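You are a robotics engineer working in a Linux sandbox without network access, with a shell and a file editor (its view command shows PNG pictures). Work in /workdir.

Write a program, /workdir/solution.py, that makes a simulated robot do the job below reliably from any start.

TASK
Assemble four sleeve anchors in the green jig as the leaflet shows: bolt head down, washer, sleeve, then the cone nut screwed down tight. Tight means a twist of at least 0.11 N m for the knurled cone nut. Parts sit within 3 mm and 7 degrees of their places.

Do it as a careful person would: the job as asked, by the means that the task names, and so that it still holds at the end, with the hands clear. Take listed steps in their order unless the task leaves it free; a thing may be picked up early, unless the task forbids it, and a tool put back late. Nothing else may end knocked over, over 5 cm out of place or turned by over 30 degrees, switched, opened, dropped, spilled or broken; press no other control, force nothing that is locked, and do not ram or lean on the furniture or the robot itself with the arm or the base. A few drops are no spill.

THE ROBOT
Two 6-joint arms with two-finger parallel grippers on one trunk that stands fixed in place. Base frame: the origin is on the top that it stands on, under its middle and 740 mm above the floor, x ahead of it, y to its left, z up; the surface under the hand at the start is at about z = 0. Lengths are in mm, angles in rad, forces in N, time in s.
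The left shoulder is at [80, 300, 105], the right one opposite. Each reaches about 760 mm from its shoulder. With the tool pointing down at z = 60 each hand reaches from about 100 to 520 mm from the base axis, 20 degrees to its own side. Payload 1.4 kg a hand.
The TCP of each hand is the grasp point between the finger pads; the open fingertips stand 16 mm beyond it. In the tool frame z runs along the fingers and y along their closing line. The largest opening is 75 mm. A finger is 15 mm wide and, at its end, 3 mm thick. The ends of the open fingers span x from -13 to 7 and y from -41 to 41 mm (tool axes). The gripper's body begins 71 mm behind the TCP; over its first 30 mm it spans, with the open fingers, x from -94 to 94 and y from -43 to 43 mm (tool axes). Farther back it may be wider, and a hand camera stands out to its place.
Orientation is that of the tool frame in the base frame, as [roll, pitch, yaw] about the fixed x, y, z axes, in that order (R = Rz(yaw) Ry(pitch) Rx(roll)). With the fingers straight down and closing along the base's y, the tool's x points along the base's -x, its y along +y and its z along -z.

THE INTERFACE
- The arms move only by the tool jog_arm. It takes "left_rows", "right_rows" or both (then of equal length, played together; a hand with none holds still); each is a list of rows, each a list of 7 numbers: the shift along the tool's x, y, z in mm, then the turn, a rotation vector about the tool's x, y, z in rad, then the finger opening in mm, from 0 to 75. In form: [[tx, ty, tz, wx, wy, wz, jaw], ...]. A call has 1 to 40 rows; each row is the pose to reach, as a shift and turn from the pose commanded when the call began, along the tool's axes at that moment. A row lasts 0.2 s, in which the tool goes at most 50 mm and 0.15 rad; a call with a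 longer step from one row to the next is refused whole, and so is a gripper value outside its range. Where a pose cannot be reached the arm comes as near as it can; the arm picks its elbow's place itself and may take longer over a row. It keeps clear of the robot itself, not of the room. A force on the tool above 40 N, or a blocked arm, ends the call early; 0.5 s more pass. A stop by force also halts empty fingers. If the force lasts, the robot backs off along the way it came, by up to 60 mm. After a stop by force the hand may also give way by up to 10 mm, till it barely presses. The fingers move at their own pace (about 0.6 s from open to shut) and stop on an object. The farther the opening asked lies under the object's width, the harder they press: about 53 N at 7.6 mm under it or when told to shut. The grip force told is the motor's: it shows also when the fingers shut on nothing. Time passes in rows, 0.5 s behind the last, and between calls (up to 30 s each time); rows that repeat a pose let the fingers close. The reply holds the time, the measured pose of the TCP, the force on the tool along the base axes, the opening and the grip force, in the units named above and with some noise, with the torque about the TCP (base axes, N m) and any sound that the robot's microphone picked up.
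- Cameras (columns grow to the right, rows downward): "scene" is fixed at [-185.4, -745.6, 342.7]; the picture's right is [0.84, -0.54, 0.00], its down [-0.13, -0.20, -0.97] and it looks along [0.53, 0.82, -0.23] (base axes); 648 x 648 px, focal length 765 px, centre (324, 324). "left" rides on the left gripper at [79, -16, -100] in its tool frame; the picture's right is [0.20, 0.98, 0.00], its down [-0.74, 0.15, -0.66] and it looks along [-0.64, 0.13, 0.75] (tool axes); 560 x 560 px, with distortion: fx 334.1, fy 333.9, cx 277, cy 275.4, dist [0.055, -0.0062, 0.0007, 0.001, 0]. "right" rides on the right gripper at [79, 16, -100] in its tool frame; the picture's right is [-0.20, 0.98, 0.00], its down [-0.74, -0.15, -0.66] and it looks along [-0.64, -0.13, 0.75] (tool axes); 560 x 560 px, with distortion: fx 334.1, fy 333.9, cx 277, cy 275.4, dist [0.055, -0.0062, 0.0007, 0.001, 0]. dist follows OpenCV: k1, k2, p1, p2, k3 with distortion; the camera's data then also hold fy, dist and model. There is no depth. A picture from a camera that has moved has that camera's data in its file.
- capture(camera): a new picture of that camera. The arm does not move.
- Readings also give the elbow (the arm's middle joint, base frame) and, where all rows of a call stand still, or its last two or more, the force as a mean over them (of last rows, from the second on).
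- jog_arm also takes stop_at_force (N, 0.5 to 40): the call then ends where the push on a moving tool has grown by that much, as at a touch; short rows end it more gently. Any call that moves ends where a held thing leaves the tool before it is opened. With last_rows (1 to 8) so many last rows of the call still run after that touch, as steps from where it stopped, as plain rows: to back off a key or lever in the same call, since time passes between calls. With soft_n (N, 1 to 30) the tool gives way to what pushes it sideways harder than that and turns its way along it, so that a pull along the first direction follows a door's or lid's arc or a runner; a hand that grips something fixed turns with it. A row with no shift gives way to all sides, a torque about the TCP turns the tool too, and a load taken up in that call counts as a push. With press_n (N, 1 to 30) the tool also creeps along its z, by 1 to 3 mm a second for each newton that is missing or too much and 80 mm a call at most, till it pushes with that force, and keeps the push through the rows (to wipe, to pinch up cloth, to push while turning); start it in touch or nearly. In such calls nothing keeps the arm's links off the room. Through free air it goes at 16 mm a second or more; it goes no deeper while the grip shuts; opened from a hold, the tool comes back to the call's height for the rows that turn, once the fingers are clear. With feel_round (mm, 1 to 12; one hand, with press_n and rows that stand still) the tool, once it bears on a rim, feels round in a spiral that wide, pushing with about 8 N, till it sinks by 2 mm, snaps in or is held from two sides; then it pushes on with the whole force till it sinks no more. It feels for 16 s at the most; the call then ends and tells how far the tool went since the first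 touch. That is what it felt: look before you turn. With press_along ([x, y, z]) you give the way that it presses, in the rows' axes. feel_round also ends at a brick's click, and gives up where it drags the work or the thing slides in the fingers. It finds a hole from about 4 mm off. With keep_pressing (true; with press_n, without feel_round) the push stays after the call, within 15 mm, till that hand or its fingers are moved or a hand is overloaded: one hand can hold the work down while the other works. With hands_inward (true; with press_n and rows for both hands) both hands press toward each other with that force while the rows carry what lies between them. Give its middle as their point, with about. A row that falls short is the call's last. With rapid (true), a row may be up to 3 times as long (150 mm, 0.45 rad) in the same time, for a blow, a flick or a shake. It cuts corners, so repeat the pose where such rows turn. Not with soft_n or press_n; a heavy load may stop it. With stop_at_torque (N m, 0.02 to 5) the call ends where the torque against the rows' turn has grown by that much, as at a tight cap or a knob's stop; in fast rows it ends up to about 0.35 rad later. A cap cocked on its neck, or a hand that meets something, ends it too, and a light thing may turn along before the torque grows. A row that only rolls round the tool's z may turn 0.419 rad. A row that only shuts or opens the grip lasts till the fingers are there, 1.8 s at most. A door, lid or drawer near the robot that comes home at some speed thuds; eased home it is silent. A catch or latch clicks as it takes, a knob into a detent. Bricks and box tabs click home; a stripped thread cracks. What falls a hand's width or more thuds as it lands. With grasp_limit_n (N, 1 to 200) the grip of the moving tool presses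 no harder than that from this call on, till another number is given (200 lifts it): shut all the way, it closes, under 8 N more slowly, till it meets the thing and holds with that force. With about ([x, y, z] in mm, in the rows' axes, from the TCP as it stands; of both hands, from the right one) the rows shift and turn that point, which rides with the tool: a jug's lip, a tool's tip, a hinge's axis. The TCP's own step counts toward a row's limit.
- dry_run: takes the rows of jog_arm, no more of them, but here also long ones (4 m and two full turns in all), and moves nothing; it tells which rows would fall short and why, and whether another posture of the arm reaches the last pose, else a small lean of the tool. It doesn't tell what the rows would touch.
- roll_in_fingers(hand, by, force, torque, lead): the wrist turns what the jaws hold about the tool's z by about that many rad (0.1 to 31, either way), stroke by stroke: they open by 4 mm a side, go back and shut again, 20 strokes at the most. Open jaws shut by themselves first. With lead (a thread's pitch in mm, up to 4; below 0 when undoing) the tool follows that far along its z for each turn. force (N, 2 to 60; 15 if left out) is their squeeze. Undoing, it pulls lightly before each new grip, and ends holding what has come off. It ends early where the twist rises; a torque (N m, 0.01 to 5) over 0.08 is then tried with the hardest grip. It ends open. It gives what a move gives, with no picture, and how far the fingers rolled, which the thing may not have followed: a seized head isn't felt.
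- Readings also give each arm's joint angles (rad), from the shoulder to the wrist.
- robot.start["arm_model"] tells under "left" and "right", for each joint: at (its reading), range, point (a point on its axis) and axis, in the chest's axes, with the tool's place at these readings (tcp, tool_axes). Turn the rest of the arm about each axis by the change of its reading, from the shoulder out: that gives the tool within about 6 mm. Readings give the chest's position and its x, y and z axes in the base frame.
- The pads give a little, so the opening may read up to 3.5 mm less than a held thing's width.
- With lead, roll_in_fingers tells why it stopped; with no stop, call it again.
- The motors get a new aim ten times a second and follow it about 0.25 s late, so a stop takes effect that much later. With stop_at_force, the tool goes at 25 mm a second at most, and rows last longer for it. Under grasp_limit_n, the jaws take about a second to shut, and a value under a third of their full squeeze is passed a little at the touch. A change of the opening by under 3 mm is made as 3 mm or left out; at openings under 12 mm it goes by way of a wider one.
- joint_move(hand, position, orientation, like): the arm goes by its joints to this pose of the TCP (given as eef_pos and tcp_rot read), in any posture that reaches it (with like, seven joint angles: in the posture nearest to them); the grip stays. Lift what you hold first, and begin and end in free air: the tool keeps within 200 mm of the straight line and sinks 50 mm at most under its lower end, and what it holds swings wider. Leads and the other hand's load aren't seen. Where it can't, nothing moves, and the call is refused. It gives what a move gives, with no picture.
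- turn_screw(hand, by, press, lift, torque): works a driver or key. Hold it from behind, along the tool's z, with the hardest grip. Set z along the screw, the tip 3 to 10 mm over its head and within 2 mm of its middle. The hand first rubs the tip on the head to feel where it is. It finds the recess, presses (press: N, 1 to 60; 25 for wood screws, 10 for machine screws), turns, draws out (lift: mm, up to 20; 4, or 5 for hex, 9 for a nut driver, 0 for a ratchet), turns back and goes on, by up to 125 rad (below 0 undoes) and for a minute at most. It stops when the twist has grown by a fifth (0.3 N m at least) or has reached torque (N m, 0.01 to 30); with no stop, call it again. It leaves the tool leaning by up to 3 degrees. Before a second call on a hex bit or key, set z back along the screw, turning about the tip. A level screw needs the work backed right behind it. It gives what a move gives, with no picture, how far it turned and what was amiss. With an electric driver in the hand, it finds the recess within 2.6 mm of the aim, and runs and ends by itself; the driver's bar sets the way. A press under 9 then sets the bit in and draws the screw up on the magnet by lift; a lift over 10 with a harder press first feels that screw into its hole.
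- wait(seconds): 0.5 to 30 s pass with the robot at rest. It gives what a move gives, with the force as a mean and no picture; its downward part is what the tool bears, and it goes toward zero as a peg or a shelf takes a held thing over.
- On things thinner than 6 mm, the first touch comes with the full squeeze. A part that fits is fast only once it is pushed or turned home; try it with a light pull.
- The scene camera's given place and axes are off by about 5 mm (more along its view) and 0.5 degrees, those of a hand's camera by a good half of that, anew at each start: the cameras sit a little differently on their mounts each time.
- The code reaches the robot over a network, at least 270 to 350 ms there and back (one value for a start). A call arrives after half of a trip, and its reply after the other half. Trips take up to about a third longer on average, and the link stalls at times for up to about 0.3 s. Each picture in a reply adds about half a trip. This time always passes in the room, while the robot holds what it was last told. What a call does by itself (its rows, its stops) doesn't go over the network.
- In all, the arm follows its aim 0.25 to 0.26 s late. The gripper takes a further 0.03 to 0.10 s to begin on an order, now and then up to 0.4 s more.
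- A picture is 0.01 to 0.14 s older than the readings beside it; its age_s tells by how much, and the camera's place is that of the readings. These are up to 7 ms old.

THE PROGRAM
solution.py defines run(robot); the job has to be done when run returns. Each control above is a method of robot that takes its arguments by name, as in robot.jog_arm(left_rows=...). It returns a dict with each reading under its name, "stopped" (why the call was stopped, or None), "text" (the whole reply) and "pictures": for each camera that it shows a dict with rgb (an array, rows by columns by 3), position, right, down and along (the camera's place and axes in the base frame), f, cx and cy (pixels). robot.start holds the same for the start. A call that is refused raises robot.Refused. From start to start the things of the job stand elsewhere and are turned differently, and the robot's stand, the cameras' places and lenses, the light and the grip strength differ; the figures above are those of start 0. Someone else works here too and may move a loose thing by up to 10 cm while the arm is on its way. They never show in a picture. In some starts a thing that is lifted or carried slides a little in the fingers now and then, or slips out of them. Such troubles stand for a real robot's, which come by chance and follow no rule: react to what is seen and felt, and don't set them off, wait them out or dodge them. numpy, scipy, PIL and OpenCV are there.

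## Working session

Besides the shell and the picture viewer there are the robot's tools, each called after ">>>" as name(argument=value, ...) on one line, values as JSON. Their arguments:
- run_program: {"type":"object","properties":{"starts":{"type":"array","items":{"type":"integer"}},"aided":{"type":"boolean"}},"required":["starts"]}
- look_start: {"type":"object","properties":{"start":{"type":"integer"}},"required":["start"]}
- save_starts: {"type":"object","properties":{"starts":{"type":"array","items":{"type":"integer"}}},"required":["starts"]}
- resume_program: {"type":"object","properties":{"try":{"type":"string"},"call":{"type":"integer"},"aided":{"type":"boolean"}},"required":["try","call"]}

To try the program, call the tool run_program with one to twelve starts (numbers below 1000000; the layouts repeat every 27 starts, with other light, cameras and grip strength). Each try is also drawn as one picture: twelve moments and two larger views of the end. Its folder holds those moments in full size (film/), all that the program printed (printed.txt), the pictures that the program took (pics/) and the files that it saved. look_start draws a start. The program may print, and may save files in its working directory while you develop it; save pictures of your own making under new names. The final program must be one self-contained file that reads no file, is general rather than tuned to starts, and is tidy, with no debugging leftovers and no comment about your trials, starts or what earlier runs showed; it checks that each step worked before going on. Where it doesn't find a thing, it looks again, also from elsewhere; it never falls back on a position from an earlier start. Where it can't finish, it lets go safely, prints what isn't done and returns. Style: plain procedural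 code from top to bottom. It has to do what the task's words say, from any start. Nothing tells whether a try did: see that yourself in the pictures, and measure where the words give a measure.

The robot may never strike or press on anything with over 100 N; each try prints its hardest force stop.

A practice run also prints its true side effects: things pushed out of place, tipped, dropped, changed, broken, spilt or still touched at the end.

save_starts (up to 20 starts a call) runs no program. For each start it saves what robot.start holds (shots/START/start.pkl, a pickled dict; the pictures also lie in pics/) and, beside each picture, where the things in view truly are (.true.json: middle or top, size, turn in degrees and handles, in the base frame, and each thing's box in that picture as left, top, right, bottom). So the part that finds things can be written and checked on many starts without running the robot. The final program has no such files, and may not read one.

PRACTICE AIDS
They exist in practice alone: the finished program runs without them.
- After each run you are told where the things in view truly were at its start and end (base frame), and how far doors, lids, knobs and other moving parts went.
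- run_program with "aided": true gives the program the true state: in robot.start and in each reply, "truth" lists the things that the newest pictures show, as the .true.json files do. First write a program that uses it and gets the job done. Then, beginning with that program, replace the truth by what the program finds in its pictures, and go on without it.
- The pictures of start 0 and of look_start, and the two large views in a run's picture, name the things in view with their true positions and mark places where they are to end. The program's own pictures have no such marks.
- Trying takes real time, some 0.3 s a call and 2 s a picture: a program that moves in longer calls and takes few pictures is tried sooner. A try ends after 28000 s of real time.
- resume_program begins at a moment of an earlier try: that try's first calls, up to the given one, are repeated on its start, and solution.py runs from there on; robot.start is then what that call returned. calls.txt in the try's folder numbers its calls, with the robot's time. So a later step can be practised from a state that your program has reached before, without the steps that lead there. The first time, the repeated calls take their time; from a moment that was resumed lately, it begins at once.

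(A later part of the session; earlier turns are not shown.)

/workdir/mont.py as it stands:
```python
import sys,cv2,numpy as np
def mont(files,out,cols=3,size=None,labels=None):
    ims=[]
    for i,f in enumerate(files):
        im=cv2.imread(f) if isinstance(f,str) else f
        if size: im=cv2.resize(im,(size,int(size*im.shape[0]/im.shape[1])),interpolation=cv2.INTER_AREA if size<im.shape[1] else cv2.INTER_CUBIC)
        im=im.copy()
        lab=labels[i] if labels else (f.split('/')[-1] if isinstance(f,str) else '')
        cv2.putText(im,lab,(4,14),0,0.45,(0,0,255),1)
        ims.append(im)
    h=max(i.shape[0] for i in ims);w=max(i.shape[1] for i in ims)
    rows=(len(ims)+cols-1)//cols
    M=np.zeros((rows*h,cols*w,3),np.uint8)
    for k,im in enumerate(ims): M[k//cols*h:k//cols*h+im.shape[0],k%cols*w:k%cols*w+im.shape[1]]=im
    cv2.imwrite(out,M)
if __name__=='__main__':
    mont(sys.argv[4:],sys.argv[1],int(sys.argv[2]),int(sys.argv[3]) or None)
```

```bash
cd /workdir && cat src/p5_handle.py
```

```text
# ---------------------------------------------------------------- handling

GRIP_FORCE, HARDEST = 25.0, 200.0
LEAD = 1.75 / (2 * np.pi)       # mm for each rad that the nut turns
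TWISTS = (0.2, 0.2, 0.17, 0.14)  # N m to tighten with; less is asked only if the fingers slip before they reach it


def set_jaw(hand, jaw, force=GRIP_FORCE):
    return play(hand, [aimed(hand)], jaw, free=False, grasp_limit_n=force)


def miss_at(hand, T, point):
    """How far a point that rides with the tool is from where the pose T would have it."""
    return spot(true_pose(hand), point) - spot(T, point)


def settle(hand, T, point, within, rise=10.0):
    """Come down to the pose T, anew if need be, till a point that rides with the tool is within so many mm."""
    for attempt in range(5):
        here = true_pose(hand, aimed(hand))
        over = raised(T, max(min(here[2, 3] - T[2, 3], 25), rise))
        path = np.vstack([straight(hand, here, over, 4)[0], straight(hand, over, T, 8)[0]])
        play(hand, paced(hand, path, 7.0))
        miss = miss_at(hand, T, point)
        say("settle", attempt, miss)
        if np.hypot(*miss[:2]) < within * (1 + 0.25 * attempt) and abs(miss[2]) < 1.6 + 0.2 * attempt:
            return
    if np.linalg.norm(miss) > 4:
        raise Trouble("the hand does not come to its place")


def rise_clear(hand, height, jaw=None):
    """Lift the tool straight up till its TCP is at a height, or as near to that as the arm can."""
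    here = true_pose(hand, aimed(hand))
    rises = np.arange(max(height - here[2, 3], 0), 0, -8.0)
    rises = rises[motor_angles(hand, raised(here, rises))[1] > 0.01] if len(rises) else rises
    if len(rises):
        glide(hand, raised(here, rises[0]), 12.0, jaw)


def come_near(hand, T, jaw=None):
    """On the way to a low pose, stop where the hand is still above all things, and look. Gives the view, or None."""
    make_way(hand)
    balls = tool_balls(hand, jaw or arms[hand]["opening"], load_of(hand))
    way, lowest = unit(Z - T[:3, 2]), (apply(T, balls[:, :3])[:, 2] - balls[:, 3]).min()
    poses = shifted(T, np.outer([1, 0.8, 0.6, 0.4], way) * (TALLEST - lowest) / way[2])
    clear = feasible(hand, poses, balls, obstacles(hand), 0.01)[1]
    if lowest > TALLEST - 15 or clear.max() < 3:
        return None
    travel(hand, poses[np.argmax(clear >= 3)], jaw)
    return look(hand)


def check_part(view, part, shift, least):
    """Fit a resting part to a picture and note its pose. It is forgotten if it isn't where it should show."""
    kind = part["kind"]
    pose, good, shown = fit_either_way([view], kind, part["pose"], shift, part)
    say("check", kind, view["fixtures"], view["missed"], gap(part["pose"], pose)[:3], round(good, 2), round(shown, 2))
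    if shown > 0.5 and good < least:
        forget(part)
        raise Trouble("the %s is not where it was" % kind)
    if good > 0.5:
        flipped, part["pose"] = pose[:3, 2] @ part["pose"][:3, 2] < 0, pose
        if flipped:
            raise Trouble("the nut points the other way")


def check_grip(hand, view, shift, pitch):
    """See how the held part lies in the fingers. Gives how far its lower end is from where it was thought."""
    part = arms[hand]["held"]
    grip, good = fit_grip(view, part, shift, pitch)
    if good < 0.62:
        grip, good = max((grip, good), fit_grip(view, part, 4.0, 10 * DEG), key=lambda fit: fit[1])
    change = gap(part["grip"], grip)
    say("grip", change[:3], change[3:] / DEG, round(good, 2), "open", arms[hand]["opening"])
    if good < 0.45:
        raise Trouble("the %s does not show well in the fingers" % part["kind"])
    part["grip"] = grip
    return np.linalg.norm(change[:3])


def take(plan):
    """Look at a part from above, pick it up and see how it lies in the fingers."""
    hand, part, jaw = plan["hand"], plan["part"], plan["jaw"]
    kind, arm, part["pose"] = part["kind"], arms[hand], plan["pose"]
    say("TAKE", hand, kind, middle(kind, part["pose"]).round(), "pitch", round(np.arctan2(-plan["grip"][0, 2], -plan["grip"][2, 2]) / DEG), "rating", round(plan["rating"], 2), "relay" if plan["rests"] else "")

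    def tool_pose():
        if abs(part["pose"][2, 2]) < 0.7:
            return part["pose"] @ inv(plan["grip"])
        return shifted(plan["pose"], middle(kind, part["pose"]) - middle(kind, plan["pose"])) @ inv(plan["grip"])

    view = come_near(hand, raised(tool_pose(), LIFT), jaw + 14)
    if view is not None:
        check_part(view, part, 3.0, 0.4)
    travel(hand, raised(tool_pose(), LIFT), jaw + 14)
    check_part(look(hand), part, 2.0, 0.5)
    T, arm["jaw"] = tool_pose(), jaw
    settle(hand, T, [0, 0, 8], 1.3)
    if kind == "washer" and spot(plan["grip"], BITE[kind] * Z)[2] > 15:
        glide(hand, raised(T, -3.0), 3.0, free=False)
    grip = inv(true_pose(hand)) @ part["pose"]
    set_jaw(hand, 0)
    say("shut", arm["opening"], miss_at(hand, T, [0, 0, 8]), arm["force"])
    if not -4 < arm["opening"] - 2 * RADIUS[kind] < 1.5:
        raise Trouble("the fingers missed the %s" % kind)
    part.update(pose=None, grip=shifted(grip, -Y * spot(grip, BITE[kind] * Z)[1]))
    arm["held"] = part
    glide(hand, raised(T, LIFT), 8.0, free=False)
    check_grip(hand, look(hand), 1.0, 3 * DEG)


def put_down(hand, rests):
    """Set the held part on the table at the best of some resting places, and see that it stays there."""
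    part = arms[hand]["held"]
    kind = part["kind"]
    goals, ratings = rate_puts(hand, part, part["grip"], rests)
    if ratings.max() < -3:
        raise Trouble("there is no place for the %s" % kind)
    goal = goals[ratings.argmax()]
    say("PUT", hand, kind, middle(kind, goal).round(), "standing" if rests["standing"] else "lying", round(ratings.max(), 2))

    def tool_pose():
        return goal @ inv(standing_grip(kind, part["grip"]) if rests["standing"] else part["grip"])

    make_way(hand)
    travel(hand, raised(tool_pose(), LIFT))
    check_grip(hand, look(hand), 0.7, 2 * DEG)
    T, point = tool_pose(), part["grip"][:3, 3]
    glide(hand, raised(T, -2.5), 5.0, free=False)
    miss = miss_at(hand, T, point)
    say("put", miss, arms[hand]["force"])
    if miss[2] > 5:
        raise Trouble("the %s does not reach the table" % kind)
    if miss[2] > -1.5:
        glide(hand, raised(T, miss[2] - 0.5), 3.0, free=False)
    part.update(pose=shifted(goal, miss_at(hand, T, point) * [1, 1, 0]), laid=not rests["standing"])
    arms[hand]["held"] = None
    set_jaw(hand, jaw_for(kind))
    glide(hand, raised(T, LIFT), 8.0)
    check_part(look(hand), part, 2.0, 0.5)


def check_jig(view):
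    if view is not None and "jig" not in view["fixtures"]:
        raise Trouble("the jig does not show where it was")


def bolt_offset(view, socket):
    """How far the tip of the bolt in a socket stands aside from the socket's axis."""
    bolt = stack_of(socket).get("bolt")
    if bolt is None:
        return np.zeros(3)
    pose, good, shown = fit_part([view], "bolt", bolt["pose"], 0.3, bolt, 0.9 * DEG)
    offset = (spot(pose, LENGTH["bolt"] * Z) - socket_pose(socket, 0)[:3, 3]) * [1, 1, 0]
    say("bolt under", offset, round(good, 2), round(shown, 2))
    return offset * (good > 0.55 and np.linalg.norm(offset) > 0.6)


def turn_about(hand, axis, grip, angles, heights, pace=0.13, **options):
    """Turn the tool about an upright axis, from one angle and height of the gripped part to another."""
    angles, heights = np.linspace(*angles, 40), np.linspace(*heights, 40)
    path = motor_angles(hand, holding(raised(axis, heights), angles, grip))[0]
    return play(hand, paced(hand, np.vstack([aimed(hand), path]), 10.0, pace), free=False, **options)


def seat(hand, socket):
    """Put the held part into a socket or over the bolt in it, and see that it sits."""
    arm, part = arms[hand], arms[hand]["held"]
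    kind, entry = part["kind"], ENTRY[part["kind"]]
    ratings = rate_seats(hand, part, socket, part["grip"]) + world["random"].normal(size=36) * 0.08 * world["troubles"]
    ratings -= 0.1 * effort(hand, motor_angles(hand, holding(socket_pose(socket, entry), ROUND, part["grip"]))[0])
    every = 6 if kind == "bolt" else 1
    if ratings[::every].max() < -1:
        raise Trouble("the socket is out of reach")
    angle, offset = ROUND[::every][ratings[::every].argmax()], np.zeros(3)
    say("SEAT", hand, kind, socket, round(ratings[::every].max(), 2))

    def tool_at(height):
        return holding(shifted(socket_pose(socket, height), offset), angle, part["grip"])

    hover = entry + HOVERS[int(motor_angles(hand, tool_at(entry + HOVERS[0]))[1] < 0.03)]
    view = come_near(hand, tool_at(hover))
    if view is not None and "jig" in view["missed"]:
        check_jig(view)
    travel(hand, tool_at(hover))
    inside = max(entry - 6, LET_GO[kind])
    for _ in range(3):
        view = look(hand)
        check_jig(view)
        check_grip(hand, view, 0.6, 1.5 * DEG)
        offset = bolt_offset(view, socket)
        settle(hand, tool_at(entry + 4), part["grip"][:3, 3], 0.8)
        glide(hand, tool_at(inside), 3.5, free=False)
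        check_grip(hand, look(hand), 1.0, 1.5 * DEG)
        end = local_points(socket_pose(socket, 0), spot(true_pose(hand), part["grip"][:3, 3]))
        say("inside", end - [0, 0, inside], arm["force"])
        if end[2] < entry - (0.6 if kind == "nut" else 3) and np.hypot(*end[:2]) < 3.5:
            break
        glide(hand, tool_at(hover), 8.0, free=False)
    else:
        raise Trouble("the %s does not go in" % kind)
    if kind == "nut":
        fit = np.roll(rate_round(hand, part, socket, part["grip"], [0]) > 0.6, -round(angle / ROUND[1]))[::-1]
        turn = ROUND[max(np.argmin(np.r_[fit[:12], False]), 3)]
        turn_about(hand, shifted(socket_pose(socket, 0), offset), part["grip"], (angle, angle - turn), (inside, inside), 0.08)
        say("first turn", round(turn, 2))
        height = end[2] - turn * LEAD
    else:
        offset, height = np.zeros(3), SEAT[kind]
        glide(hand, tool_at(LET_GO[kind]), 9.0, free=False)
        say("down", miss_at(hand, tool_at(LET_GO[kind]), part["grip"][:3, 3]), arm["force"])
        if miss_at(hand, tool_at(LET_GO[kind]), part["grip"][:3, 3])[2] > 5:
            raise Trouble("the %s sticks on its way down" % kind)
    part.update(pose=socket_pose(socket, height), socket=socket)
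    arm["held"] = None
    set_jaw(hand, jaw_for(kind, 9))
    rise_clear(hand, TALLEST + 32)
    if not sits([look(hand)], part):
        raise Trouble("the %s does not show in its place" % kind)


def sits(views, part):
    """Whether pictures show a part in its place in the jig. A nut may be anywhere on the thread; its height is noted."""
    kind, axis = part["kind"], socket_pose(part["socket"], 0)
    pose, good, shown = fit_part(views, kind, part["pose"], 0.8, part, 1.5 * DEG, 1.5)
    place = local_points(axis, middle(kind, pose)) - [0, 0, SEAT[kind] + LENGTH[kind] / 2]
    lean = np.arccos(min(pose[2, 2], 1))
    say("sits", kind, place, round(lean / DEG, 1), round(good, 2), round(shown, 2))
    if good < 0.5 or np.hypot(*place[:2]) > 2.5 or lean > 5 * DEG or not -2 < place[2] < (12 if kind == "nut" else 2):
        return False
    part["pose"] = socket_pose(part["socket"], SEAT[kind] + place[2] * (kind == "nut"))
    return True


def screw_down(socket):
    """Run a nut down, stroke by stroke, and tighten it till two strokes in a row stop at the twist asked for."""
    nut, grip, jaw = stack_of(socket)["nut"], grip_for("nut", 0, 7.0), jaw_for("nut")
    hand, first, last = plan_strokes(socket)
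    say("SCREW", hand, socket, round(first - last, 2))

    def tool_at(rise):
        return holding(raised(nut["pose"], rise), first, grip)

    make_way(hand)
    travel(hand, tool_at(18), jaw + 6)
    arms[hand]["jaw"], stops, slips, stalls = jaw, 0, 0, 0
    while slips < len(TWISTS) and stalls < 4:
        before, view = nut["pose"][2, 3], look(hand)
        if not sits([view], nut):
            raise Trouble("the nut does not show on its bolt")
        height, axis, miss = nut["pose"][2, 3], socket_pose(socket, 0), miss_at(hand, tool_at(0), 7 * Z)
        if np.hypot(*miss[:2]) > 1.8 or abs(miss[2]) > 2.5:
            settle(hand, tool_at(0), 7 * Z, 1.3, 5.0)
        left = max(height - SEAT["nut"], 0)
        down, hard = left < 0.45, left < 0.45 or stalls > 1
        set_jaw(hand, 0, HARDEST if hard else GRIP_FORCE)
        if not -4 < arms[hand]["opening"] - 2 * RADIUS["nut"] < 1.5:
            raise Trouble("the fingers missed the nut")
        twist = TWISTS[slips] + np.clip(-arms[hand]["torque"][2], 0, 0.05) if hard else 0.11
        sink = min(left, (first - last) * LEAD)
        reply = turn_about(hand, axis, grip, (first, last), (height - 0.7, height - 0.7 - sink), 0.06 if down else 0.13, stop_at_torque=twist)
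        held = inv(axis) @ true_pose(hand) @ grip
        now = first - (first - np.arctan2(held[1, 0], held[0, 0]) + 0.5) % (2 * np.pi) + 0.5
        bound = "torque grew" in (reply["stopped"] or "")
        say("stroke", round(height, 2), "turned", round(first - now, 2), "hard" if hard else "", "BOUND" if bound else "", miss, held[:3, 3], arms[hand]["force"], arms[hand]["torque"])
        set_jaw(hand, jaw)
        nut["pose"] = socket_pose(socket, max(height - (first - now) * LEAD, SEAT["nut"]))
        down = nut["pose"][2, 3] < SEAT["nut"] + 0.8
        stops = stops + 1 if hard and bound and down and (stops == 0 or first - now < 1.2) else int(hard and bound and down)
        slips += hard and not bound and left < 0.45 and first - last > left / LEAD + 1.5
        stalls += not down and (bound or height > before + 0.7)
        if stops == 2:
            nut["twist"] = TWISTS[slips]
            rise_clear(hand, TALLEST + 32)
            return
        turn_about(hand, axis, grip, (now, first), (height - sink, nut["pose"][2, 3]))
    raise Trouble("the nut does not come tight")
```

```bash
cd /workdir && cat src/p6_task.py src/zdev.py; cat dev.py
```

```text
# ---------------------------------------------------------------- finding things

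FIRST_LOOKS = np.array([[240, 380], [240, 130], [240, -170]])
SWEEP = grid([130, 250, 360], np.arange(-560, 561, 140))


def find_fixtures(names, targets):
    """Look at one target after another till the named fixtures have shown, and at each from three sides."""
    views, names = [], set(names)
    for target in targets:
        world["hints"] = []
        views += look_at(target, 330, 0.0)
        for hint in world["hints"][:2]:
            views += look_at(hint, 330, 0.5)
        while shown := sorted(names & {name for view in views for name in view["fixtures"]}):
            names.remove(shown[0])
            for heading in (-0.9, 0.9, 0.0):
                views += look_at(fixture_pose(shown[0])[:2, 3], 310, heading)
        if not names:
            break
    return views


def search_parts(views, near):
    """Find the parts that are not known in some pictures, and then in new ones, in ever wider rounds about a place."""
    def find_in(views):
        for kind in KINDS:
            home = "rack" if kind in ("bolt", "washer") else "board"
            place = fixture_pose(home)[:2, 3] if count_of(kind) < 3 else near
            find_parts(sorted(views, key=lambda view: np.linalg.norm(footprint(view) - place))[:5], kind)
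        return len(world["parts"]) + world["gone"] >= 16

    around = [near + 110 * np.array([np.cos(angle), np.sin(angle)]) for angle in np.arange(5) * 0.8 * np.pi]
    for target in around + sorted(SWEEP, key=lambda target: np.linalg.norm(target - near)):
        if find_in(views):
            return
        views = look_at(target, 280, world["random"].uniform(-1, 1))
    find_in(views)
    world["gone"] = 16 - len(world["parts"])


def footprint(view):
    """The place on the table in the middle of what a picture shows of it."""
    camera = view["pose"]
    ray = camera[:3, :3] @ [0, -0.45, 1]
    return camera[:2, 3] - ray[:2] * camera[2, 3] / min(ray[2], -0.3)


def survey():
    """Find the fixtures, the leaflet, the bare table and all parts. Till then the hands keep high."""
    for hand in HANDS:
        arms[hand]["mounted"] = calibrate_mount(make_view(hand, world["robot"].start["pictures"][hand]))
    views = find_fixtures(FIXTURES, np.vstack([FIRST_LOOKS, sorted(SWEEP, key=lambda target: abs(target[0] - 250))]))
    if "jig" not in world["found"]:
        raise Trouble("the jig was not found")
    for hand in HANDS[::-1]:
        for heading in (0.6, -0.6, 0.0):
            own = [view["fixtures"] for view in views if view["hand"] == hand and view["fixtures"]]
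            if len(own) < 4 or not any("jig" in names for names in own):
                views += look_at(fixture_pose("jig")[:2, 3], 310, heading, [hand])
    for view in views:
        locate(view, learn=False)
    find_leaflet(views)
    world["bare"] = find_bare_table(views)
    search_parts(views, fixture_pose("board")[:2, 3])
    say("survey", len(views), world["state"][48:], [(part["kind"], *middle(part["kind"], part["pose"]).round().tolist()) for part in world["parts"]])
    world["ceiling"] = 0.0


def take_stock(near):
    """Look over a place where something went wrong, and bring what is known up to date."""
    world["ceiling"] = TALLEST
    loosen(1.5)
    views = look_at(near, 290, -0.5) + look_at(near, 290, 0.5)
    for name in FIXTURES:
        if any(name in view["missed"] for view in views) and not any(name in view["fixtures"] for view in views):
            place = fixture_pose(name)[:2, 3]
            views += find_fixtures([name], place + np.array([[0, 0], [0, 110], [0, -110], [-90, 0], [90, 0]]))
    for view in views:
        locate(view, learn=False)
    for part in sorted(world["parts"], key=lambda part: -KINDS.index(part["kind"])):
        if part["pose"] is None or part["socket"] is not None and len(stack_of(part["socket"])) > KINDS.index(part["kind"]) + 1:
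            continue
        close = [view for view in views if np.linalg.norm(footprint(view) - part["pose"][:2, 3]) < 150]
        pose, good, shown = fit_either_way(close, part["kind"], part["pose"], 2.0, part)
        say("stock", part["kind"], part["socket"], middle(part["kind"], pose).round(), round(good, 2), round(shown, 2))
        if shown > 0.8 and (good < 0.45 if part["socket"] is None else not sits(close, part)):
            forget(part)
        elif good > 0.55 and part["socket"] is None:
            part["pose"] = pose
    search_parts(views, near)
    world["ceiling"] = 0.0


# ---------------------------------------------------------------- the job

def get_clear():
    """Bring the hands up after a trouble. Gives the place on the table where the working hand was."""
    hand = min(HANDS, key=lambda hand: true_pose(hand)[2, 3] + 500 * arms[hand]["parked"])
    arm, near = arms[hand], true_pose(hand)[:2, 3]
    for other in arms.values():
        if other["held"] is not None and other["opening"] < 2 * RADIUS[other["held"]["kind"]] - 6:
            forget(other["held"])
            other["held"] = None
    if arm["held"] is None and arm["jaw"] < arm["opening"] + 2:
        set_jaw(hand, max(arm["opening"] + 10, 28))
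    rise_clear(hand, TALLEST + 32 + (0 if arm["held"] is None else BITE[arm["held"]["kind"]]))
    return near


def set_aside(hand, socket):
    """Put the held part on the table: standing if the grip allows, else lying."""
    part = arms[hand]["held"]
    choices = [rests_for(part, socket, standing) for standing in (True, False)[:1 + (part["kind"] != "washer")]]
    put_down(hand, max(choices, key=lambda rests: rate_puts(hand, part, part["grip"], rests)[1].max() + rests["standing"]))


def advance(kind, socket, may_seat):
    """Make one move toward having a kind of part in a socket."""
    holder = next((hand for hand in HANDS if arms[hand]["held"] is not None), None)
    if holder is not None:
        part = arms[holder]["held"]
        if may_seat and part["kind"] == kind and rate_seats(holder, part, socket, part["grip"]).max() > 0.2:
            return seat(holder, socket)
        return set_aside(holder, socket)
    if kind in stack_of(socket):
        return screw_down(socket)
    plan = plan_move(kind, socket)
    take(plan)
    return seat(plan["hand"], socket) if plan["rests"] is None else put_down(plan["hand"], plan["rests"])


def next_job(given_up):
    """The first step of the leaflet that is not done: a kind of part and a socket. None if there is none."""
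    for kind in KINDS:
        for socket in range(4):
            part = stack_of(socket).get(kind)
            if socket not in given_up and (part is None or kind == "nut" and "twist" not in part):
                return kind, socket
    return None


def assemble(refused):
    """Work through the leaflet. A step that goes wrong is tried again after a new look, up to a point."""
    given_up, moves, troubles, lost_at, checks = set(), {}, {}, None, 0
    while (job := next_job(given_up)) is not None or checks < 3:
        try:
            if lost_at is not None:
                lost_at = None
                take_stock(get_clear())
            elif job is None:
                take_stock(fixture_pose("jig")[:2, 3])
                checks += 1 if next_job(given_up) else 3
            else:
                moves[job], world["troubles"] = moves.get(job, 0) + 1, troubles.get(job, 0)
                advance(*job, world["troubles"] % 3 < 2)
        except (Trouble, refused) as trouble:
            print("trouble:", trouble)
            say("TROUBLE", trouble)
            lost_at, troubles[job] = True, troubles.get(job, 0) + 1
        if troubles.get(job, 0) > 7 or moves.get(job, 0) > 16:
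            if job is None:
                return
            given_up.add(job[1])


def run(robot):
    set_up(robot)
    try:
        survey()
        assemble(robot.Refused)
    except (Trouble, robot.Refused) as trouble:
        print("trouble:", trouble)
    for hand in HANDS:
        for _ in range(3):
            try:
                if arms[hand]["held"] is not None:
                    set_aside(hand, 0)
                park(hand)
            except (Trouble, robot.Refused) as trouble:
                print("trouble:", trouble)
    for socket in range(4):
        stack = stack_of(socket)
        missing = [kind for kind in KINDS if kind not in stack]
        if missing:
            print("anchor %d is not done: it has no %s" % (socket + 1, ", ".join(missing)))
        elif "twist" not in stack["nut"]:
            print("anchor %d is not done: its nut is not tight" % (socket + 1))
        else:
            print("anchor %d is done, tightened to %.2f N m" % (socket + 1, stack["nut"]["twist"]))


# ---- development logging (not part of the final program)
import pickle, copy, time, traceback
_LOG = []
_run = run
_OFF = _RESUME[0] if '_RESUME' in globals() else 0
def say(*a):
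    with open('say.txt', 'a') as f: print('[%d %.0fs]' % (len(_LOG) + _OFF, _LOG[-1]['t']) if _LOG else '', *a, file=f)
def _snap(): return copy.deepcopy(({a: b for a, b in world.items() if a not in ('robot', 'views', 'dbg', 'slopes')}, arms))
class _Robot:
    def __init__(s, robot): s.robot = robot; s.start = robot.start; s.Refused = robot.Refused; s.t = 0
    def __getattr__(s, name):
        def call(**k):
            snap = _snap() if name == 'capture' else None
            r = getattr(s.robot, name)(**k); s.t = r.get('t', s.t)
            e = {a: b for a, b in r.items() if a != 'pictures'}
            e['pictures'] = {c: {a: b for a, b in p.items() if a != 'rgb'} for c, p in r.get('pictures', {}).items()}
            _LOG.append(dict(name=name, args=k, reply=e, snap=snap, t=s.t, cpu=time.process_time()))
            if r.get('stopped'): say('STOPPED', r['stopped'])
            if name == 'jog_arm' and ('sound' in r['text'] or 'thud' in r['text'] or 'hear' in r['text']): say('SOUND', r['text'][-200:])
            return r
        return call
def run(robot):
    np.set_printoptions(precision=2, suppress=True, linewidth=200)
    try:
        if _OFF:
            w, a = pickle.loads(zlib.decompress(base64.b64decode(_RESUME[1]))); world.update(w); arms.update(a); world['robot'] = _Robot(robot)
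            resumed(world['robot'])
        else: _run(_Robot(robot))
    except Exception:
        say(traceback.format_exc()); print(traceback.format_exc()[-160:])
    finally:
        st = dict(robot.start, offset=_OFF); st['pictures'] = {c: {a: b for a, b in p.items() if a != 'rgb'} for c, p in st.get('pictures', {}).items()}
        pickle.dump((st, _LOG, _snap()), open('log.pkl', 'wb'))
        print('cpu', round(time.process_time()), 'calls', len(_LOG))
import pickle,types,sys,time,glob,copy,os,json
for _f in ['p1_base','p2_vision','p2b_locate','p2c_parts','p3_motion','p4_plan','p5_handle','p6_task']:
    try: _s=open(f'/workdir/src/{_f}.py').read()
    except FileNotFoundError: continue
    exec(compile(_s,f'/workdir/src/{_f}.py','exec'))
from mont import mont
np.set_printoptions(precision=2,suppress=True,linewidth=190)
def say(*a): pass
def rgb_of(run,i,cam): return cv2.imread(f'/workdir/runs/{run}/pics/{i:03d}_{cam}.png')[...,::-1].copy()
def load(run):
    """start (with rgb), log, captures, final world"""
    st,L,W=pickle.load(open(f'/workdir/runs/{run}/log.pkl','rb'))[:3];out=[]
    for c in st['pictures']:
        if os.path.exists(f'/workdir/runs/{run}/pics/000_{c}.png'): st['pictures'][c]['rgb']=rgb_of(run,0,c)
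    prev=st;names=sorted(int(os.path.basename(f)[:3]) if os.path.basename(f)[3]=='_' else int(os.path.basename(f)[:4]) for f in glob.glob(f'/workdir/runs/{run}/pics/*.png'));names=[n for n in names if n>0]
    for i,e in enumerate(L):
        if e['name']=='capture':
            c=e['args']['camera'];out.append(dict(e['reply']['pictures'][c],hand=c,read=prev,truth=e['reply'].get('truth'),i=names[len(out)],call=i+1,snap=e['snap'],run=run))
        elif 'left_eef_pos' in e['reply']: prev=e['reply']
    return st,L,out,W
def pic(c): return dict(c,rgb=rgb_of(c['run'],c['i'],c['hand']))
def restore(c):
    w,a=copy.deepcopy(c['snap']);world.clear();world.update(w);arms.clear();arms.update(a);return make_view(c['hand'],pic(c))
def truths(st,caps):
    T={}
    for tr in [st.get('truth')]+[c['truth'] for c in caps]:
        for t in tr or []: T.setdefault(t['name'],{})[tuple(t['centre'])]=t
    return T
def drawv(view,sets,zoom=2,box=None):
    im=cv2.resize(view['rgb'][...,::-1],None,fx=zoom,fy=zoom,interpolation=cv2.INTER_CUBIC)
    for uv,col in sets:
        for u in uv: cv2.circle(im,tuple(int(round(((x+.5)*zoom-.5)*8)) for x in u),6,col,-1,cv2.LINE_AA,3)
    if box is not None: im=im[max(box[1],0)*zoom:box[3]*zoom,max(box[0],0)*zoom:box[2]*zoom]
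    return im
def overlay(view,zoom=2,box=(0,0,560,300)):
    sets=[];cam=view['pose']
    for n in world['found']: sets.append((visible_edges(view,SHAPES[n],inv(cam)@fixture_pose(n),screens_for(view,cam,n))[1],(0,0,255) if n in view.get('fixtures',[]) else (255,0,255)))
    for p in world['parts']:
        if p['pose'] is not None: sets.append((visible_edges(view,SHAPES[p['kind']],inv(cam)@p['pose'],screens_for(view,cam,p))[1],(255,0,0)))
    h=view['held']
    if h is not None: sets.append((visible_edges(view,SHAPES[h['kind']],inv(view['mount'])@h['grip'],screens_for(view,None,h))[1],(0,255,0)))
    return drawv(view,sets,zoom,box)
def tile(ims,cols,out):
    h=max(i.shape[0] for i in ims);w=max(i.shape[1] for i in ims);M=np.zeros((h*((len(ims)+cols-1)//cols),w*cols,3),np.uint8)
    for k,i in enumerate(ims): M[k//cols*h:k//cols*h+i.shape[0],k%cols*w:k%cols*w+i.shape[1]]=i
    cv2.imwrite(out,M)
def label(im,s): cv2.putText(im,str(s),(4,16),0,.55,(0,0,255),1,cv2.LINE_AA);return im
def cached(run):
    st,L,caps,W=load(run);w,a,out=pickle.load(open(f'/workdir/v/cache_{run}.pkl','rb'));world.clear();world.update(w);arms.clear();arms.update(a);V=[]
    for c,o in zip(caps,out):
        note_reading(c['read']);v=make_view(c['hand'],pic(c));v.update(o,i=c['i']);V.append(v)
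    return V,truths(st,caps)
```

```bash
cd /workdir && for f in t22.py t24.py t25.py t27.py t28.py t29.py t19.py src/e9.py mkres.py calls.py tr.py; do echo "== $f"; cat $f; done; ls runs v | tr '\n' ' '
```

```text
== t22.py
# cache groups of located views (survey, take_stock) with the world as it was at the last of them
exec(open('dev.py').read())
def group(run,a,b):
    st,L,caps,W=load(run);cs=[c for c in caps if a<=c['call']<=b];V=[]
    for c in cs:
        v=restore(c);loosen(.04);locate(v,True);V.append(v)
    for v in V: locate(v,learn=False)
    if world['leaflet'] is None: find_leaflet(V)
    T={}
    for c in cs:
        for t in c['truth'] or []: T[(t['name'],tuple(t['centre']))]=t
    for v,c in zip(V,cs):
        v['call']=c['call']
        for k in ('tone','slopes','tints','free','gripper'): v.pop(k,None)
    return dict(run=run,V=V,world=copy.deepcopy({k:x for k,x in world.items() if k!='slopes'}),arms=copy.deepcopy(arms),T=list(T.values()))
def opened(name):
    G=pickle.load(open(f'/workdir/v/g_{name}.pkl','rb'));world.clear();world.update(G['world']);arms.clear();arms.update(G['arms'])
    for v in G['V']: v.update(tone=cv2.GaussianBlur(np.sqrt(v['rgb'].astype(np.float32)+8)*16,(0,0),.6),gripper=gripper_solids(v['opening'],.9))
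    return G['V'],G['T']
if __name__=='__main__' and 't22' in sys.argv[0]:
    for a in sys.argv[1:]:
        run,lo,hi=a.split(':');pickle.dump(group(run,int(lo),int(hi)),open(f'v/g_{run}_{lo}.pkl','wb'))
== t24.py
exec(open('t22.py').read())
def say(*a):
    if a[0]=='stray': print('   ',*a)
for name in sys.argv[2:]:
    if name.startswith('009'):
        V,T=cached(name);T=[t for d in T.values() for t in d.values()];world.update(mistaken=[],parts=[]);find_leaflet(V)
    else: V,T=opened(name)
    kinds=sys.argv[1].split(',')
    world['parts']=[p for p in world['parts'] if p['pose'] is not None and not (p['kind'] in kinds and p['socket'] is None)]
    print(name,len(V))
    for kind in kinds:
        t=time.time();find_parts(V,kind,V);t=time.time()-t
        tr={tuple(x['centre']):x['tilt'] for x in T if kind in x['name'] and 'board' not in x['name']}
        off=np.zeros(3);mine=[p for p in world['parts'] if p['kind']==kind]
        res=[]
        for p in mine:
            m=middle(kind,p['pose']);k=min(tr,key=lambda c:np.linalg.norm(m-c)) if tr else None
            if k is None: res.append('?');continue
            d=np.linalg.norm(m-k);dt=abs(np.degrees(np.arccos(np.clip(p['pose'][2,2],-1,1)))-tr[k])
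            if kind in('sleeve','washer'): dt=min(dt,abs(180-dt))
            res.append('ok' if d<20 and dt<8 else f'BAD {m.round()} {d:.0f} {dt:.0f}')
        print('  ',kind,len(mine),res,'%.0fs'%t)
== t25.py
# false positives: all parts known, look for a fifth of each kind; and bolts/washers without the usual places
exec(open('t22.py').read())
def say(*a):
    if a[0]=='stray': print('   ',*a)
_c=count_of
for name in sys.argv[1:]:
    V,T=opened(name);print(name)
    for kind in KINDS: find_parts(V,kind,V)
    keep=list(world['parts']);print(len(keep),'known; fifth:')
    for kind in KINDS:
        count_of=lambda k:_c(k)-1
        for v in V: v['traces']=traces(v)
        t=time.time();fits=[]
        for place in places_with_traces(V,kind):
            some=views_of(V,place)
            if len(some)>1: fits+=[(*fit_stray(some,kind,p),len(some)) for p in likely_poses(some,kind,place)]
        print('  ',kind,[(round(g,2),round(s,1),n,middle(kind,p).round().tolist()) for p,g,s,n in sorted(fits,key=lambda f:-f[1])[:3]],'%.0fs'%(time.time()-t))
    count_of=_c
    for kind in ('bolt','washer'):
        world['parts']=[p for p in keep if p['kind']!=kind]
        for v in V: v['traces']=traces(v)
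        t=time.time();find_strays(V,kind,V);print('  ',kind,'%.0fs'%(time.time()-t))
== t27.py
exec(open('dev.py').read())
import re
out,w,a=pickle.load(open('runs/015_start4/probe.pkl','rb'));world.update(w);arms.update(a)
good,bad=[],[];other=[]
for h,p,t in out:
    m=re.search(r'\(row (\d+): ([^;]*);',t)
    if 'every row' in t: good+=[(h,q) for q in p]
    elif m:
        k=int(m[1])-1;good+=[(h,q) for q in p[:k]]
        (bad if 'body' in m[2] else other).append((h,p[k],m[2]))
print(len(good),len(bad),len(other));print(set(o[2] for o in other))
for o in other[:6]: print(o)
def feats(h,q):
    T,P,A=chain(h,q);s=np.array([1,-SIDE[h],1]);return np.array([T[:3,3],spot(T,[0,0,-70]),spot(T,[-44,0,-100]),spot(T,[79,16*SIDE[h],-100]),P[4],P[3],P[2]])*s
B=np.array([feats(h,q) for h,q,_ in bad]);G=np.array([feats(h,q) for h,q in good])
pickle.dump((good,bad),open('v/body.pkl','wb'))
im=np.full((1000,1500,3),255,np.uint8)
for j,k in enumerate((0,2,4)):
    for F,col,r in ((G,(200,200,200),1),(B,(0,0,255),2)):
        for f in F[:,k]:
            cv2.circle(im,(int(500*j+250-f[1]*.7+130),int(330-f[0]*.7)),r,col,-1);cv2.circle(im,(int(500*j+250-f[1]*.7+130),int(900-f[2])),r,col,-1)
    for c in ((0,0),(60,300)): cv2.circle(im,(int(500*j+380-c[1]*.7),int(330-c[0]*.7)),int(58*.7),(255,0,0),1)
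    cv2.line(im,(500*j,900),(500*j+480,900),0)
cv2.imwrite('v/a.png',im)
== t28.py
exec(open('dev.py').read())
out,w,a=pickle.load(open('runs/015_start4/probe.pkl','rb'));world.update(w);arms.update(a);world['state'][:48]=0
good,bad=pickle.load(open('v/body.pkl','rb'))
def F(S):
    R=[]
    for h in HANDS:
        q=np.array([s[1] for s in S if s[0]==h]);bl=obstacles(h)
        c=clearances(h,q,tool_balls(h,30),bl,150.,150.);own=3+HANDS.index(h)
        T,P,A=chain(h,q);ft=arms[h]['foot']
        R.append(np.c_[c[:,0],c[:,1],c[:,2],c[:,own],c[:,-1],np.linalg.norm(P[:,4]-ft,axis=1),np.linalg.norm(spot(T,[-44,0,-100])-ft,axis=1),np.linalg.norm(T[:,:3,3]-ft,axis=1),np.hypot(*(spot(T,[-44,0,-100])-ft)[:,:2].T),spot(T,[-44,0,-100])[:,2],q])
    return np.vstack(R)
B,G=F(bad),F(good)
free=(B[:,:5]>2).all(1)&(B[:,0]>3);print('bad that I call free',free.sum(),len(B));print('table trunk pole foot upper | centre body tcp  r z')
np.set_printoptions(precision=1);print(B[free][np.argsort(B[free][:,3])][:,:10].round().astype(int))
g=(G[:,:5]>2).all(1);print('good that I call free',g.sum(),len(G))
for m in (10,20,30,40,50,60): print(m,(G[g][:,3]<m).sum(),(B[free][:,3]<m).sum())
== t29.py
exec(open('dev.py').read())
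out,w,a=pickle.load(open('runs/015_start4/probe.pkl','rb'));world.update(w);arms.update(a);world['state'][:48]=0
good,bad=pickle.load(open('v/body.pkl','rb'))
def F(S):
    R=[];TT=[];PP=[]
    for h in HANDS:
        q=np.array([s[1] for s in S if s[0]==h]);T,P,A=chain(h,q)
        M=np.diag([1,-SIDE[h],1,1]);T=M@T@M;P=P*[1,-SIDE[h],1]
        c=clearances(h,q,tool_balls(h,30),obstacles(h),150.,150.)
        R.append(c);TT.append(T);PP.append(P)
    return np.vstack(R),np.vstack(TT),np.vstack(PP)
cb,Tb,Pb=F(bad);cg,Tg,Pg=F(good)
own=np.hypot(*(Tb[:,:2,3]-[60,300]).T)<np.hypot(*Tb[:,:2,3].T)+60
own&=(cb[:,1]>20)&(cb[:,2]>20)
print(own.sum())
from scipy.optimize import differential_evolution
def seg(p,a,b):
    d=b-a;s=np.clip(((p-a)*d).sum(-1)/(d*d).sum(-1),0,1);return np.linalg.norm(p-a-s[...,None]*d,axis=-1)
def dist(x,T,P):
    ds=[]
    for k in range(2):
        p=spot(T,x[4*k:4*k+3]);ds.append(np.linalg.norm(p-[x[8],300,x[9]],axis=-1)-x[4*k+3])
    return np.min(ds,0)
near=np.linalg.norm(Tg[:,:3,3]-[60,300,105],axis=1)<260
def cost(x):
    b,g=dist(x,Tb[own],Pb[own]),dist(x,Tg[near],Pg[near])
    return np.minimum(np.abs(b),25).mean()+np.minimum(np.maximum(-g,0),25).sum()/own.sum()
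r=differential_evolution(cost,[(-120,120),(-40,40),(-160,20),(60,220)]*2+[(40,100),(20,160)],seed=0,maxiter=250,tol=1e-3)
print(r.x,r.fun);print(np.sort(dist(r.x,Tb[own],Pb[own])).round());print(np.sort(dist(r.x,Tg[near],Pg[near]))[:60].round())
im=np.full((700,1400,3),255,np.uint8)
for T,col,rr in ((Tg[near],(190,190,190),1),(Tb[own],(0,0,255),3)):
    L=spot(inv(T),[60,300,105])
    for l in L: cv2.circle(im,(int(350+l[0]*1.3),int(450+l[2]*1.3)),rr,col,-1);cv2.circle(im,(int(1050+l[0]*1.3),int(350+l[1]*1.3)),rr,col,-1)
cv2.drawMarker(im,(350,450),0);cv2.drawMarker(im,(1050,350),0);cv2.imwrite('v/a.png',im)
== t19.py
exec(open('/workdir/dev.py').read())
def pitch(g): return round(np.degrees(np.arctan2(-g[0,2],-g[2,2])))
for run in sys.argv[1:]:
    w,a=pickle.load(open(f'v/world_{run}.pkl','rb'));world.clear();world.update(w);arms.update(a)
    for kind in KINDS:
        out=[];t=time.time()
        for s in range(4):
            o=''
            for k in range(5):
                try: pl=plan_move(kind,s)
                except Trouble: o+='STUCK';break
                p=pl['part'];o+='%s%s%d(%.1f)'%('' if upright(p['pose']) else 'L',pl['hand'][0],pitch(pl['grip']),pl['rating'])
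                if pl['rests'] is None: p.update(socket=s,pose=socket_pose(s,SEAT[kind]));break
                p['pose']=None;g,r=rate_puts(pl['hand'],p,pl['grip'],pl['rests']);p['pose']=g[r.argmax()];p['laid']=not pl['rests']['standing']
                o+='[%d,%d]>'%tuple(middle(kind,p['pose'])[:2])
            if kind=='nut':
                try: h,f,l=plan_strokes(s);o+='S%s%.1f'%(h[0],f-l)
                except Trouble: o+='NOSCREW'
            out.append(o)
        if kind in('sleeve','nut') or 'STUCK' in str(out) or '>' in str(out): print(run,kind,' '.join(out),'%.0fs'%(time.time()-t),flush=True)
== src/e9.py

def run(robot):
    import pickle
    set_up(robot)
    world["ceiling"] = 0.0
    rng, out = np.random.default_rng(0), []
    for hand in HANDS:
        n = 60000
        R = rot(rng.normal(size=(n, 3)) * [0.5, 0.5, 0]) @ spin(Z, rng.uniform(-np.pi, np.pi, n)) @ spin(Y, np.pi)
        P = np.c_[rng.uniform(40, 200, n), rng.uniform(-120, 470, n) * -SIDE[hand], rng.uniform(10, 130, n)]
        q, room = ideal_angles(hand, frame(R, P))
        lim = arms[hand]["range"]
        ok = (room > 10) & (q > lim[:, 0] + .03).all(1) & (q < lim[:, 1] - .03).all(1)
        for goal in q[ok][:160]:
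            start = arms[hand]["q"]
            high = goal + [0, -0.15, -0.35, 0.2, 0, 0]
            high = np.clip(high, lim[:, 0] + .03, lim[:, 1] - .03)
            path = np.vstack([np.linspace(start, high, 23)[1:], np.linspace(high, goal, 19)[1:]])
            steps = inv(arms[hand]["aim"]) @ chain(hand, path)[0]
            rows = np.c_[steps[:, :3, 3], rotvec(steps[:, :3, :3]), np.full(40, 30.0)]
            try:
                r = robot.dry_run(**{hand + "_rows": rows.tolist()})
                out.append((hand, path, r["text"]))
            except robot.Refused as e:
                out.append((hand, path, "REFUSED " + str(e)))
    pickle.dump((out, {k: v for k, v in world.items() if k != "robot"}, arms), open("probe.pkl", "wb"))
== mkres.py
"""mkres.py RUN CALL EXTRA...: solution.py that restores the program's state from before capture number CALL of RUN (EXTRA defines resumed(robot))"""
import sys,pickle,base64,zlib,subprocess
run,call=sys.argv[1],int(sys.argv[2])
st,L,W=pickle.load(open(f'/workdir/runs/{run}/log.pkl','rb'))[:3]
off=st.get('offset',0)
e=L[call-1-off];assert e['name']=='capture',e['name']
open('/workdir/src/_res.py','w').write('\nimport base64,zlib,pickle\n_RESUME=(%d,%r)\n'%(call,base64.b64encode(zlib.compress(pickle.dumps(e['snap'])))))
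subprocess.run(['bash','/workdir/mk.sh','src/_res.py']+sys.argv[3:])
== calls.py
"""calls.py RUN a b : list calls with true pose etc."""
import sys,pickle,numpy as np,re
np.set_printoptions(precision=2,suppress=True,linewidth=200)
run,a,b=sys.argv[1],int(sys.argv[2]),int(sys.argv[3])
st,L,W=pickle.load(open(f'/workdir/runs/{run}/log.pkl','rb'))[:3];off=st.get('offset',0)
S={}
for l in open(f'/workdir/runs/{run}/say.txt'):
    m=re.match(r'\[(\d+) ',l)
    if m and 'usual' not in l: S.setdefault(int(m[1]),[]).append(l.rstrip()[:170])
for i in range(a,b+1):
    e=L[i-1-off];r=e['reply']
    if e['name']=='capture': print(i,'capture',e['args']['camera'])
    else:
        h=[k[:-5] for k in e['args'] if k.endswith('_rows')][0];rows=np.array(e['args'][h+'_rows'])
        first=r['text'].split('\n')[0]
        extra=[x for x in r['text'].split('\n') if not re.match(r'(t|left_|right_|chest)',x)]
        print(i,'%.0fs'%r['t'],h,len(rows),'rows',rows[-1],'pos',np.array(r[h+'_eef_pos']),'q',np.array(r[h+'_joint angles'])[[0,1,3,4,5,6]],'F',np.array(r[h+'_contact_force']),'open',r[h+'_opening'],' | '.join(extra)[:300])
    for l in S.get(i,[]): print('     ',l)
== tr.py
"""tr.py RUN word [a b]: distinct true poses of things whose name has the word, with first and last call seen"""
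import sys,pickle
run,word=sys.argv[1:3];a,b=(map(int,sys.argv[3:5]) if len(sys.argv)>3 else (0,9999))
st,L,W=pickle.load(open(f'/workdir/runs/{run}/log.pkl','rb'))[:3];off=st.get('offset',0)
T={}
for i,e in enumerate(L):
    if a<=i+1+off<=b:
        for t in e['reply'].get('truth') or []:
            if word in t['name']:
                k=(t['name'],tuple(round(x) for x in t['centre']),round(t.get('yaw',0)),round(t.get('tilt',0) or 0))
                T.setdefault(k,[i+1+off,0,0]);T[k][1]=i+1+off;T[k][2]+=1
for k,v in T.items():
    if v[2]>=int(sys.argv[5]) if len(sys.argv)>5 else True: print(v,*k)
runs: 002_start1 004_start2 005_start12 005_start2 005_start3 006_start12 007_start2 007_start3 008_start2 008_start3 009_start0 009_start1 009_start10 009_start11 009_start15 009_start22 009_start4 009_start5 009_start6 009_start7 009_start8 009_start9 010_start15 010_start4 010_start5 011_start15 011_start4 011_start5 012_start4 013_start4 014_start0 014_start1 014_start4 014_start6 015_start4  v: D.pkl a.png b.png body.pkl cache_009_start0.pkl cache_009_start1.pkl cache_009_start10.pkl cache_009_start11.pkl cache_009_start15.pkl cache_009_start22.pkl cache_009_start4.pkl cache_009_start5.pkl cache_009_start6.pkl cache_009_start7.pkl cache_009_start8.pkl cache_009_start9.pkl calib.pkl dim_in.pkl g_014_start0_1.pkl g_014_start0_266.pkl g_014_start0_282.pkl g_014_start0_434.pkl g_014_start1_1.pkl g_014_start1_188.pkl g_014_start4_1.pkl g_014_start6_1.pkl g_014_start6_433.pkl g_014_start6_546.pkl jigfit.pkl m.png m1.png o1.txt o2.txt objs.pkl world_0.pkl world_1.pkl world_10.pkl world_11.pkl world_15.pkl world_22.pkl world_4.pkl world_5.pkl world_6.pkl world_7.pkl world_8.pkl world_9.pkl 
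```

```bash
cd /workdir && export OMP_NUM_THREADS=1 && (python t24.py sleeve,nut 009_start5 009_start7 009_start8 009_start9 > v/o1.txt 2>&1 &) ; python t24.py sleeve,nut 009_start10 009_start11 009_start15 009_start22 > v/o2.txt 2>&1; sleep 20; cat v/o1.txt v/o2.txt
```

```text
009_start10 21
    stray sleeve 0.82 3.9 1.0 [271. -69.  41.]
    stray sleeve 0.8 3.6 1.0 [224. -24.  41.]
    stray sleeve 0.78 3.8 0.0 [ 361. -124.    9.]
    stray sleeve 0.77 3.4 1.0 [294.  -4.  41.]
   sleeve 4 ['ok', 'ok', 'ok', 'ok'] 8s
    stray nut 0.83 4.0 1.0 [338. -42.  10.]
    stray nut 0.76 4.2 0.0 [ 258. -161.    9.]
    stray nut 0.61 1.7 -0.22 [ 198. -459.   14.]
    stray nut 0.5 2.1 -0.0 [ 153. -358.    9.]
   nut 4 ['ok', 'ok', 'BAD [ 198. -459.   14.] 306 13', 'BAD [ 153. -358.    9.] 225 0'] 8s
009_start11 15
    stray sleeve 0.82 2.9 1.0 [ 252. -106.   41.]
    stray sleeve 0.8 4.1 1.0 [ 244. -160.   41.]
    stray sleeve 0.72 3.8 1.0 [290.   3.  41.]
    stray sleeve 0.7 2.9 0.0 [ 283. -234.    9.]
   sleeve 4 ['ok', 'ok', 'ok', 'ok'] 7s
    stray nut 0.87 2.5 -0.0 [181. -37.   9.]
    stray nut 0.78 4.2 1.0 [336. -59.  10.]
    stray nut 0.75 4.2 -0.0 [ 334. -149.    9.]
    stray nut 0.58 1.8 0.31 [ 153. -412.    8.]
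   nut 4 ['BAD [181. -37.   9.] 57 90', 'ok', 'ok', 'BAD [ 153. -412.    8.] 324 18'] 9s
009_start15 18
    stray sleeve 0.87 3.9 1.0 [ 309. -253.   29.]
    stray sleeve 0.87 3.7 1.0 [ 307. -148.   29.]
    stray sleeve 0.81 3.8 1.0 [ 308. -213.   29.]
    stray sleeve 0.67 4.0 0.0 [ 302. -385.    9.]
   sleeve 4 ['BAD [ 309. -253.   29.] 23 0', 'BAD [ 307. -148.   29.] 22 0', 'BAD [ 308. -213.   29.] 23 0', 'BAD [ 302. -385.    9.] 25 0'] 7s
    stray nut 0.79 4.2 -0.0 [ 322. -298.   10.]
    stray nut 0.52 3.8 -1.0 [233. 355.  38.]
   nut 2 ['BAD [ 322. -298.   10.] 24 0', 'BAD [233. 355.  38.] 513 180'] 19s
009_start22 21
    stray sleeve 0.83 3.9 1.0 [ 234. -254.   28.]
    stray sleeve 0.81 3.7 1.0 [ 253. -189.   41.]
    stray sleeve 0.77 4.0 1.0 [ 237. -132.   41.]
    stray sleeve 0.61 4.1 0.0 [ 355. -140.    9.]
   sleeve 4 ['ok', 'ok', 'ok', 'ok'] 8s
    stray nut 0.84 3.8 -0.0 [169. -34.   9.]
    stray nut 0.7 4.2 -0.0 [327. -77.   9.]
    stray nut 0.5 3.0 0.73 [305. 373.  30.]
    stray nut 0.74 3.6 1.0 [204. -87.  22.]
   nut 4 ['ok', 'ok', 'BAD [305. 373.  30.] 430 47', 'ok'] 16s
```

```bash
cd /workdir && sleep 30; cat v/o1.txt; cat t14.py; cat t15.py | head -30
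```

```text
009_start5 21
    stray sleeve 0.88 4.0 1.0 [ 227. -300.   42.]
    stray sleeve 0.85 4.0 1.0 [ 313. -290.   42.]
    stray sleeve 0.83 3.5 1.0 [ 332. -255.   29.]
    stray sleeve 0.76 3.6 1.0 [ 262. -149.   41.]
   sleeve 4 ['ok', 'ok', 'ok', 'ok'] 7s
    stray nut 0.86 3.4 1.0 [ 187. -206.   10.]
    stray nut 0.77 4.1 0.0 [ 287. -360.    9.]
   nut 2 ['ok', 'ok'] 21s
009_start7 21
    stray sleeve 0.81 4.0 1.0 [ 259. -117.   41.]
    stray sleeve 0.78 4.0 1.0 [308. -79.  41.]
    stray sleeve 0.78 3.6 1.0 [ 351. -201.   29.]
    stray sleeve 0.72 2.7 0.02 [ 230. -289.    6.]
   sleeve 4 ['ok', 'ok', 'ok', 'ok'] 8s
    stray nut 0.72 3.1 0.0 [354. -53.   9.]
    stray nut 0.5 2.6 -0.01 [210. 460.  24.]
    stray nut 0.81 3.8 1.0 [213. -59.  22.]
   nut 3 ['ok', 'BAD [210. 460.  24.] 519 90', 'ok'] 23s
009_start8 21
    stray sleeve 0.83 4.0 1.0 [268. -27.  41.]
    stray sleeve 0.72 4.0 1.0 [275.  30.  41.]
    stray sleeve 0.63 3.8 0.01 [ 295. -175.    6.]
    stray sleeve 0.55 3.5 0.0 [ 246. -177.    9.]
   sleeve 4 ['ok', 'ok', 'ok', 'ok'] 8s
    stray nut 0.49 1.4 0.07 [ 71. 211.   3.]
    stray nut 0.5 2.0 0.19 [ 181. -460.   14.]
   nut 2 ['BAD [ 71. 211.   3.] 222 86', 'BAD [ 181. -460.   14.] 375 79'] 13s
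009_start9 15
    stray sleeve 0.86 4.0 1.0 [ 334. -232.   29.]
    stray sleeve 0.85 4.0 1.0 [ 258. -284.   41.]
    stray sleeve 0.79 3.7 1.0 [ 333. -197.   29.]
    stray sleeve 0.72 3.9 0.0 [ 365. -138.    9.]
   sleeve 4 ['ok', 'ok', 'ok', 'ok'] 7s
    stray nut 0.79 3.9 -0.0 [ 338. -327.    9.]
    stray nut 0.78 1.8 -0.0 [ 186. -159.    9.]
    stray nut 0.49 1.8 -0.68 [384. 606.  12.]
   nut 3 ['ok', 'ok', 'BAD [384. 606.  12.] 792 43'] 16s
exec(open('/workdir/dev.py').read())
for run in sys.argv[1:]:
    st,L,caps,W=load(run)
    set_up(types.SimpleNamespace(start=st))
    for h in HANDS: calibrate_mount(make_view(h,st['pictures'][h]))
    for c in caps:
        note_reading(c['read']);v=make_view(c['hand'],pic(c));locate(v,len(world['found'])<3)
    keep=copy.deepcopy((world['state'],world['spread']));out=[]
    for c in caps:
        note_reading(c['read']);v=make_view(c['hand'],pic(c));locate(v);world['state'],world['spread']=copy.deepcopy(keep)
        out.append({k:v[k] for k in('pose','mount','fixtures','missed')})
    world.pop('robot');pickle.dump((world,arms,out),open(f'v/cache_{run}.pkl','wb'))
exec(open('/workdir/dev.py').read())
NAME={'bolt':'hex bolt','washer':'broad washer','sleeve':'anchor sleeve','nut':'knurled cone nut'}
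verbose='-v' in sys.argv
for run in [a for a in sys.argv[1:] if a!='-v']:
    V,T=cached(run);t0=time.time();j=list(T['anchor jig'].values())[0];J=fixture_pose('jig')
    d=wrap(j['yaw']*DEG-world['state'][50],np.pi);M=flat_pose(*j['centre'][:2],d)@flat_pose(*-J[:2,3],0)
    for kind in KINDS:
        fx='rack' if kind in('bolt','washer') else 'board'
        vs=sorted([v for v in V if fx in v['fixtures']],key=lambda v:np.linalg.norm(v['pose'][:2,3]-fixture_pose(fx)[:2,3]))[:4]
        world['dbg']=[];find_parts(vs,kind);out=[]
        for p in world['parts']:
            if p['kind']==kind:
                m=spot(M,middle(kind,p['pose']));t=min(T[NAME[kind]].values(),key=lambda t:np.linalg.norm(t['centre']-m))
                ax=spin(Z,(t['yaw']-90)*DEG)[:,0] if t['tilt'] else Z;ang=np.degrees(np.arccos(np.clip(ax@M[:3,:3]@p['pose'][:3,2],-1,1)))
                out.append('%.0f/%.0f%s'%(np.linalg.norm(t['centre']-m),ang,'L' if t['tilt'] else ''))
        print(run,kind,out,'q',[float(x[2] if x[1]=='slot' else x[1]) for x in world['dbg']])
        if verbose:
            for x in world['dbg']: print('   ',*x)
    print('  time %.0f'%(time.time()-t0))
```

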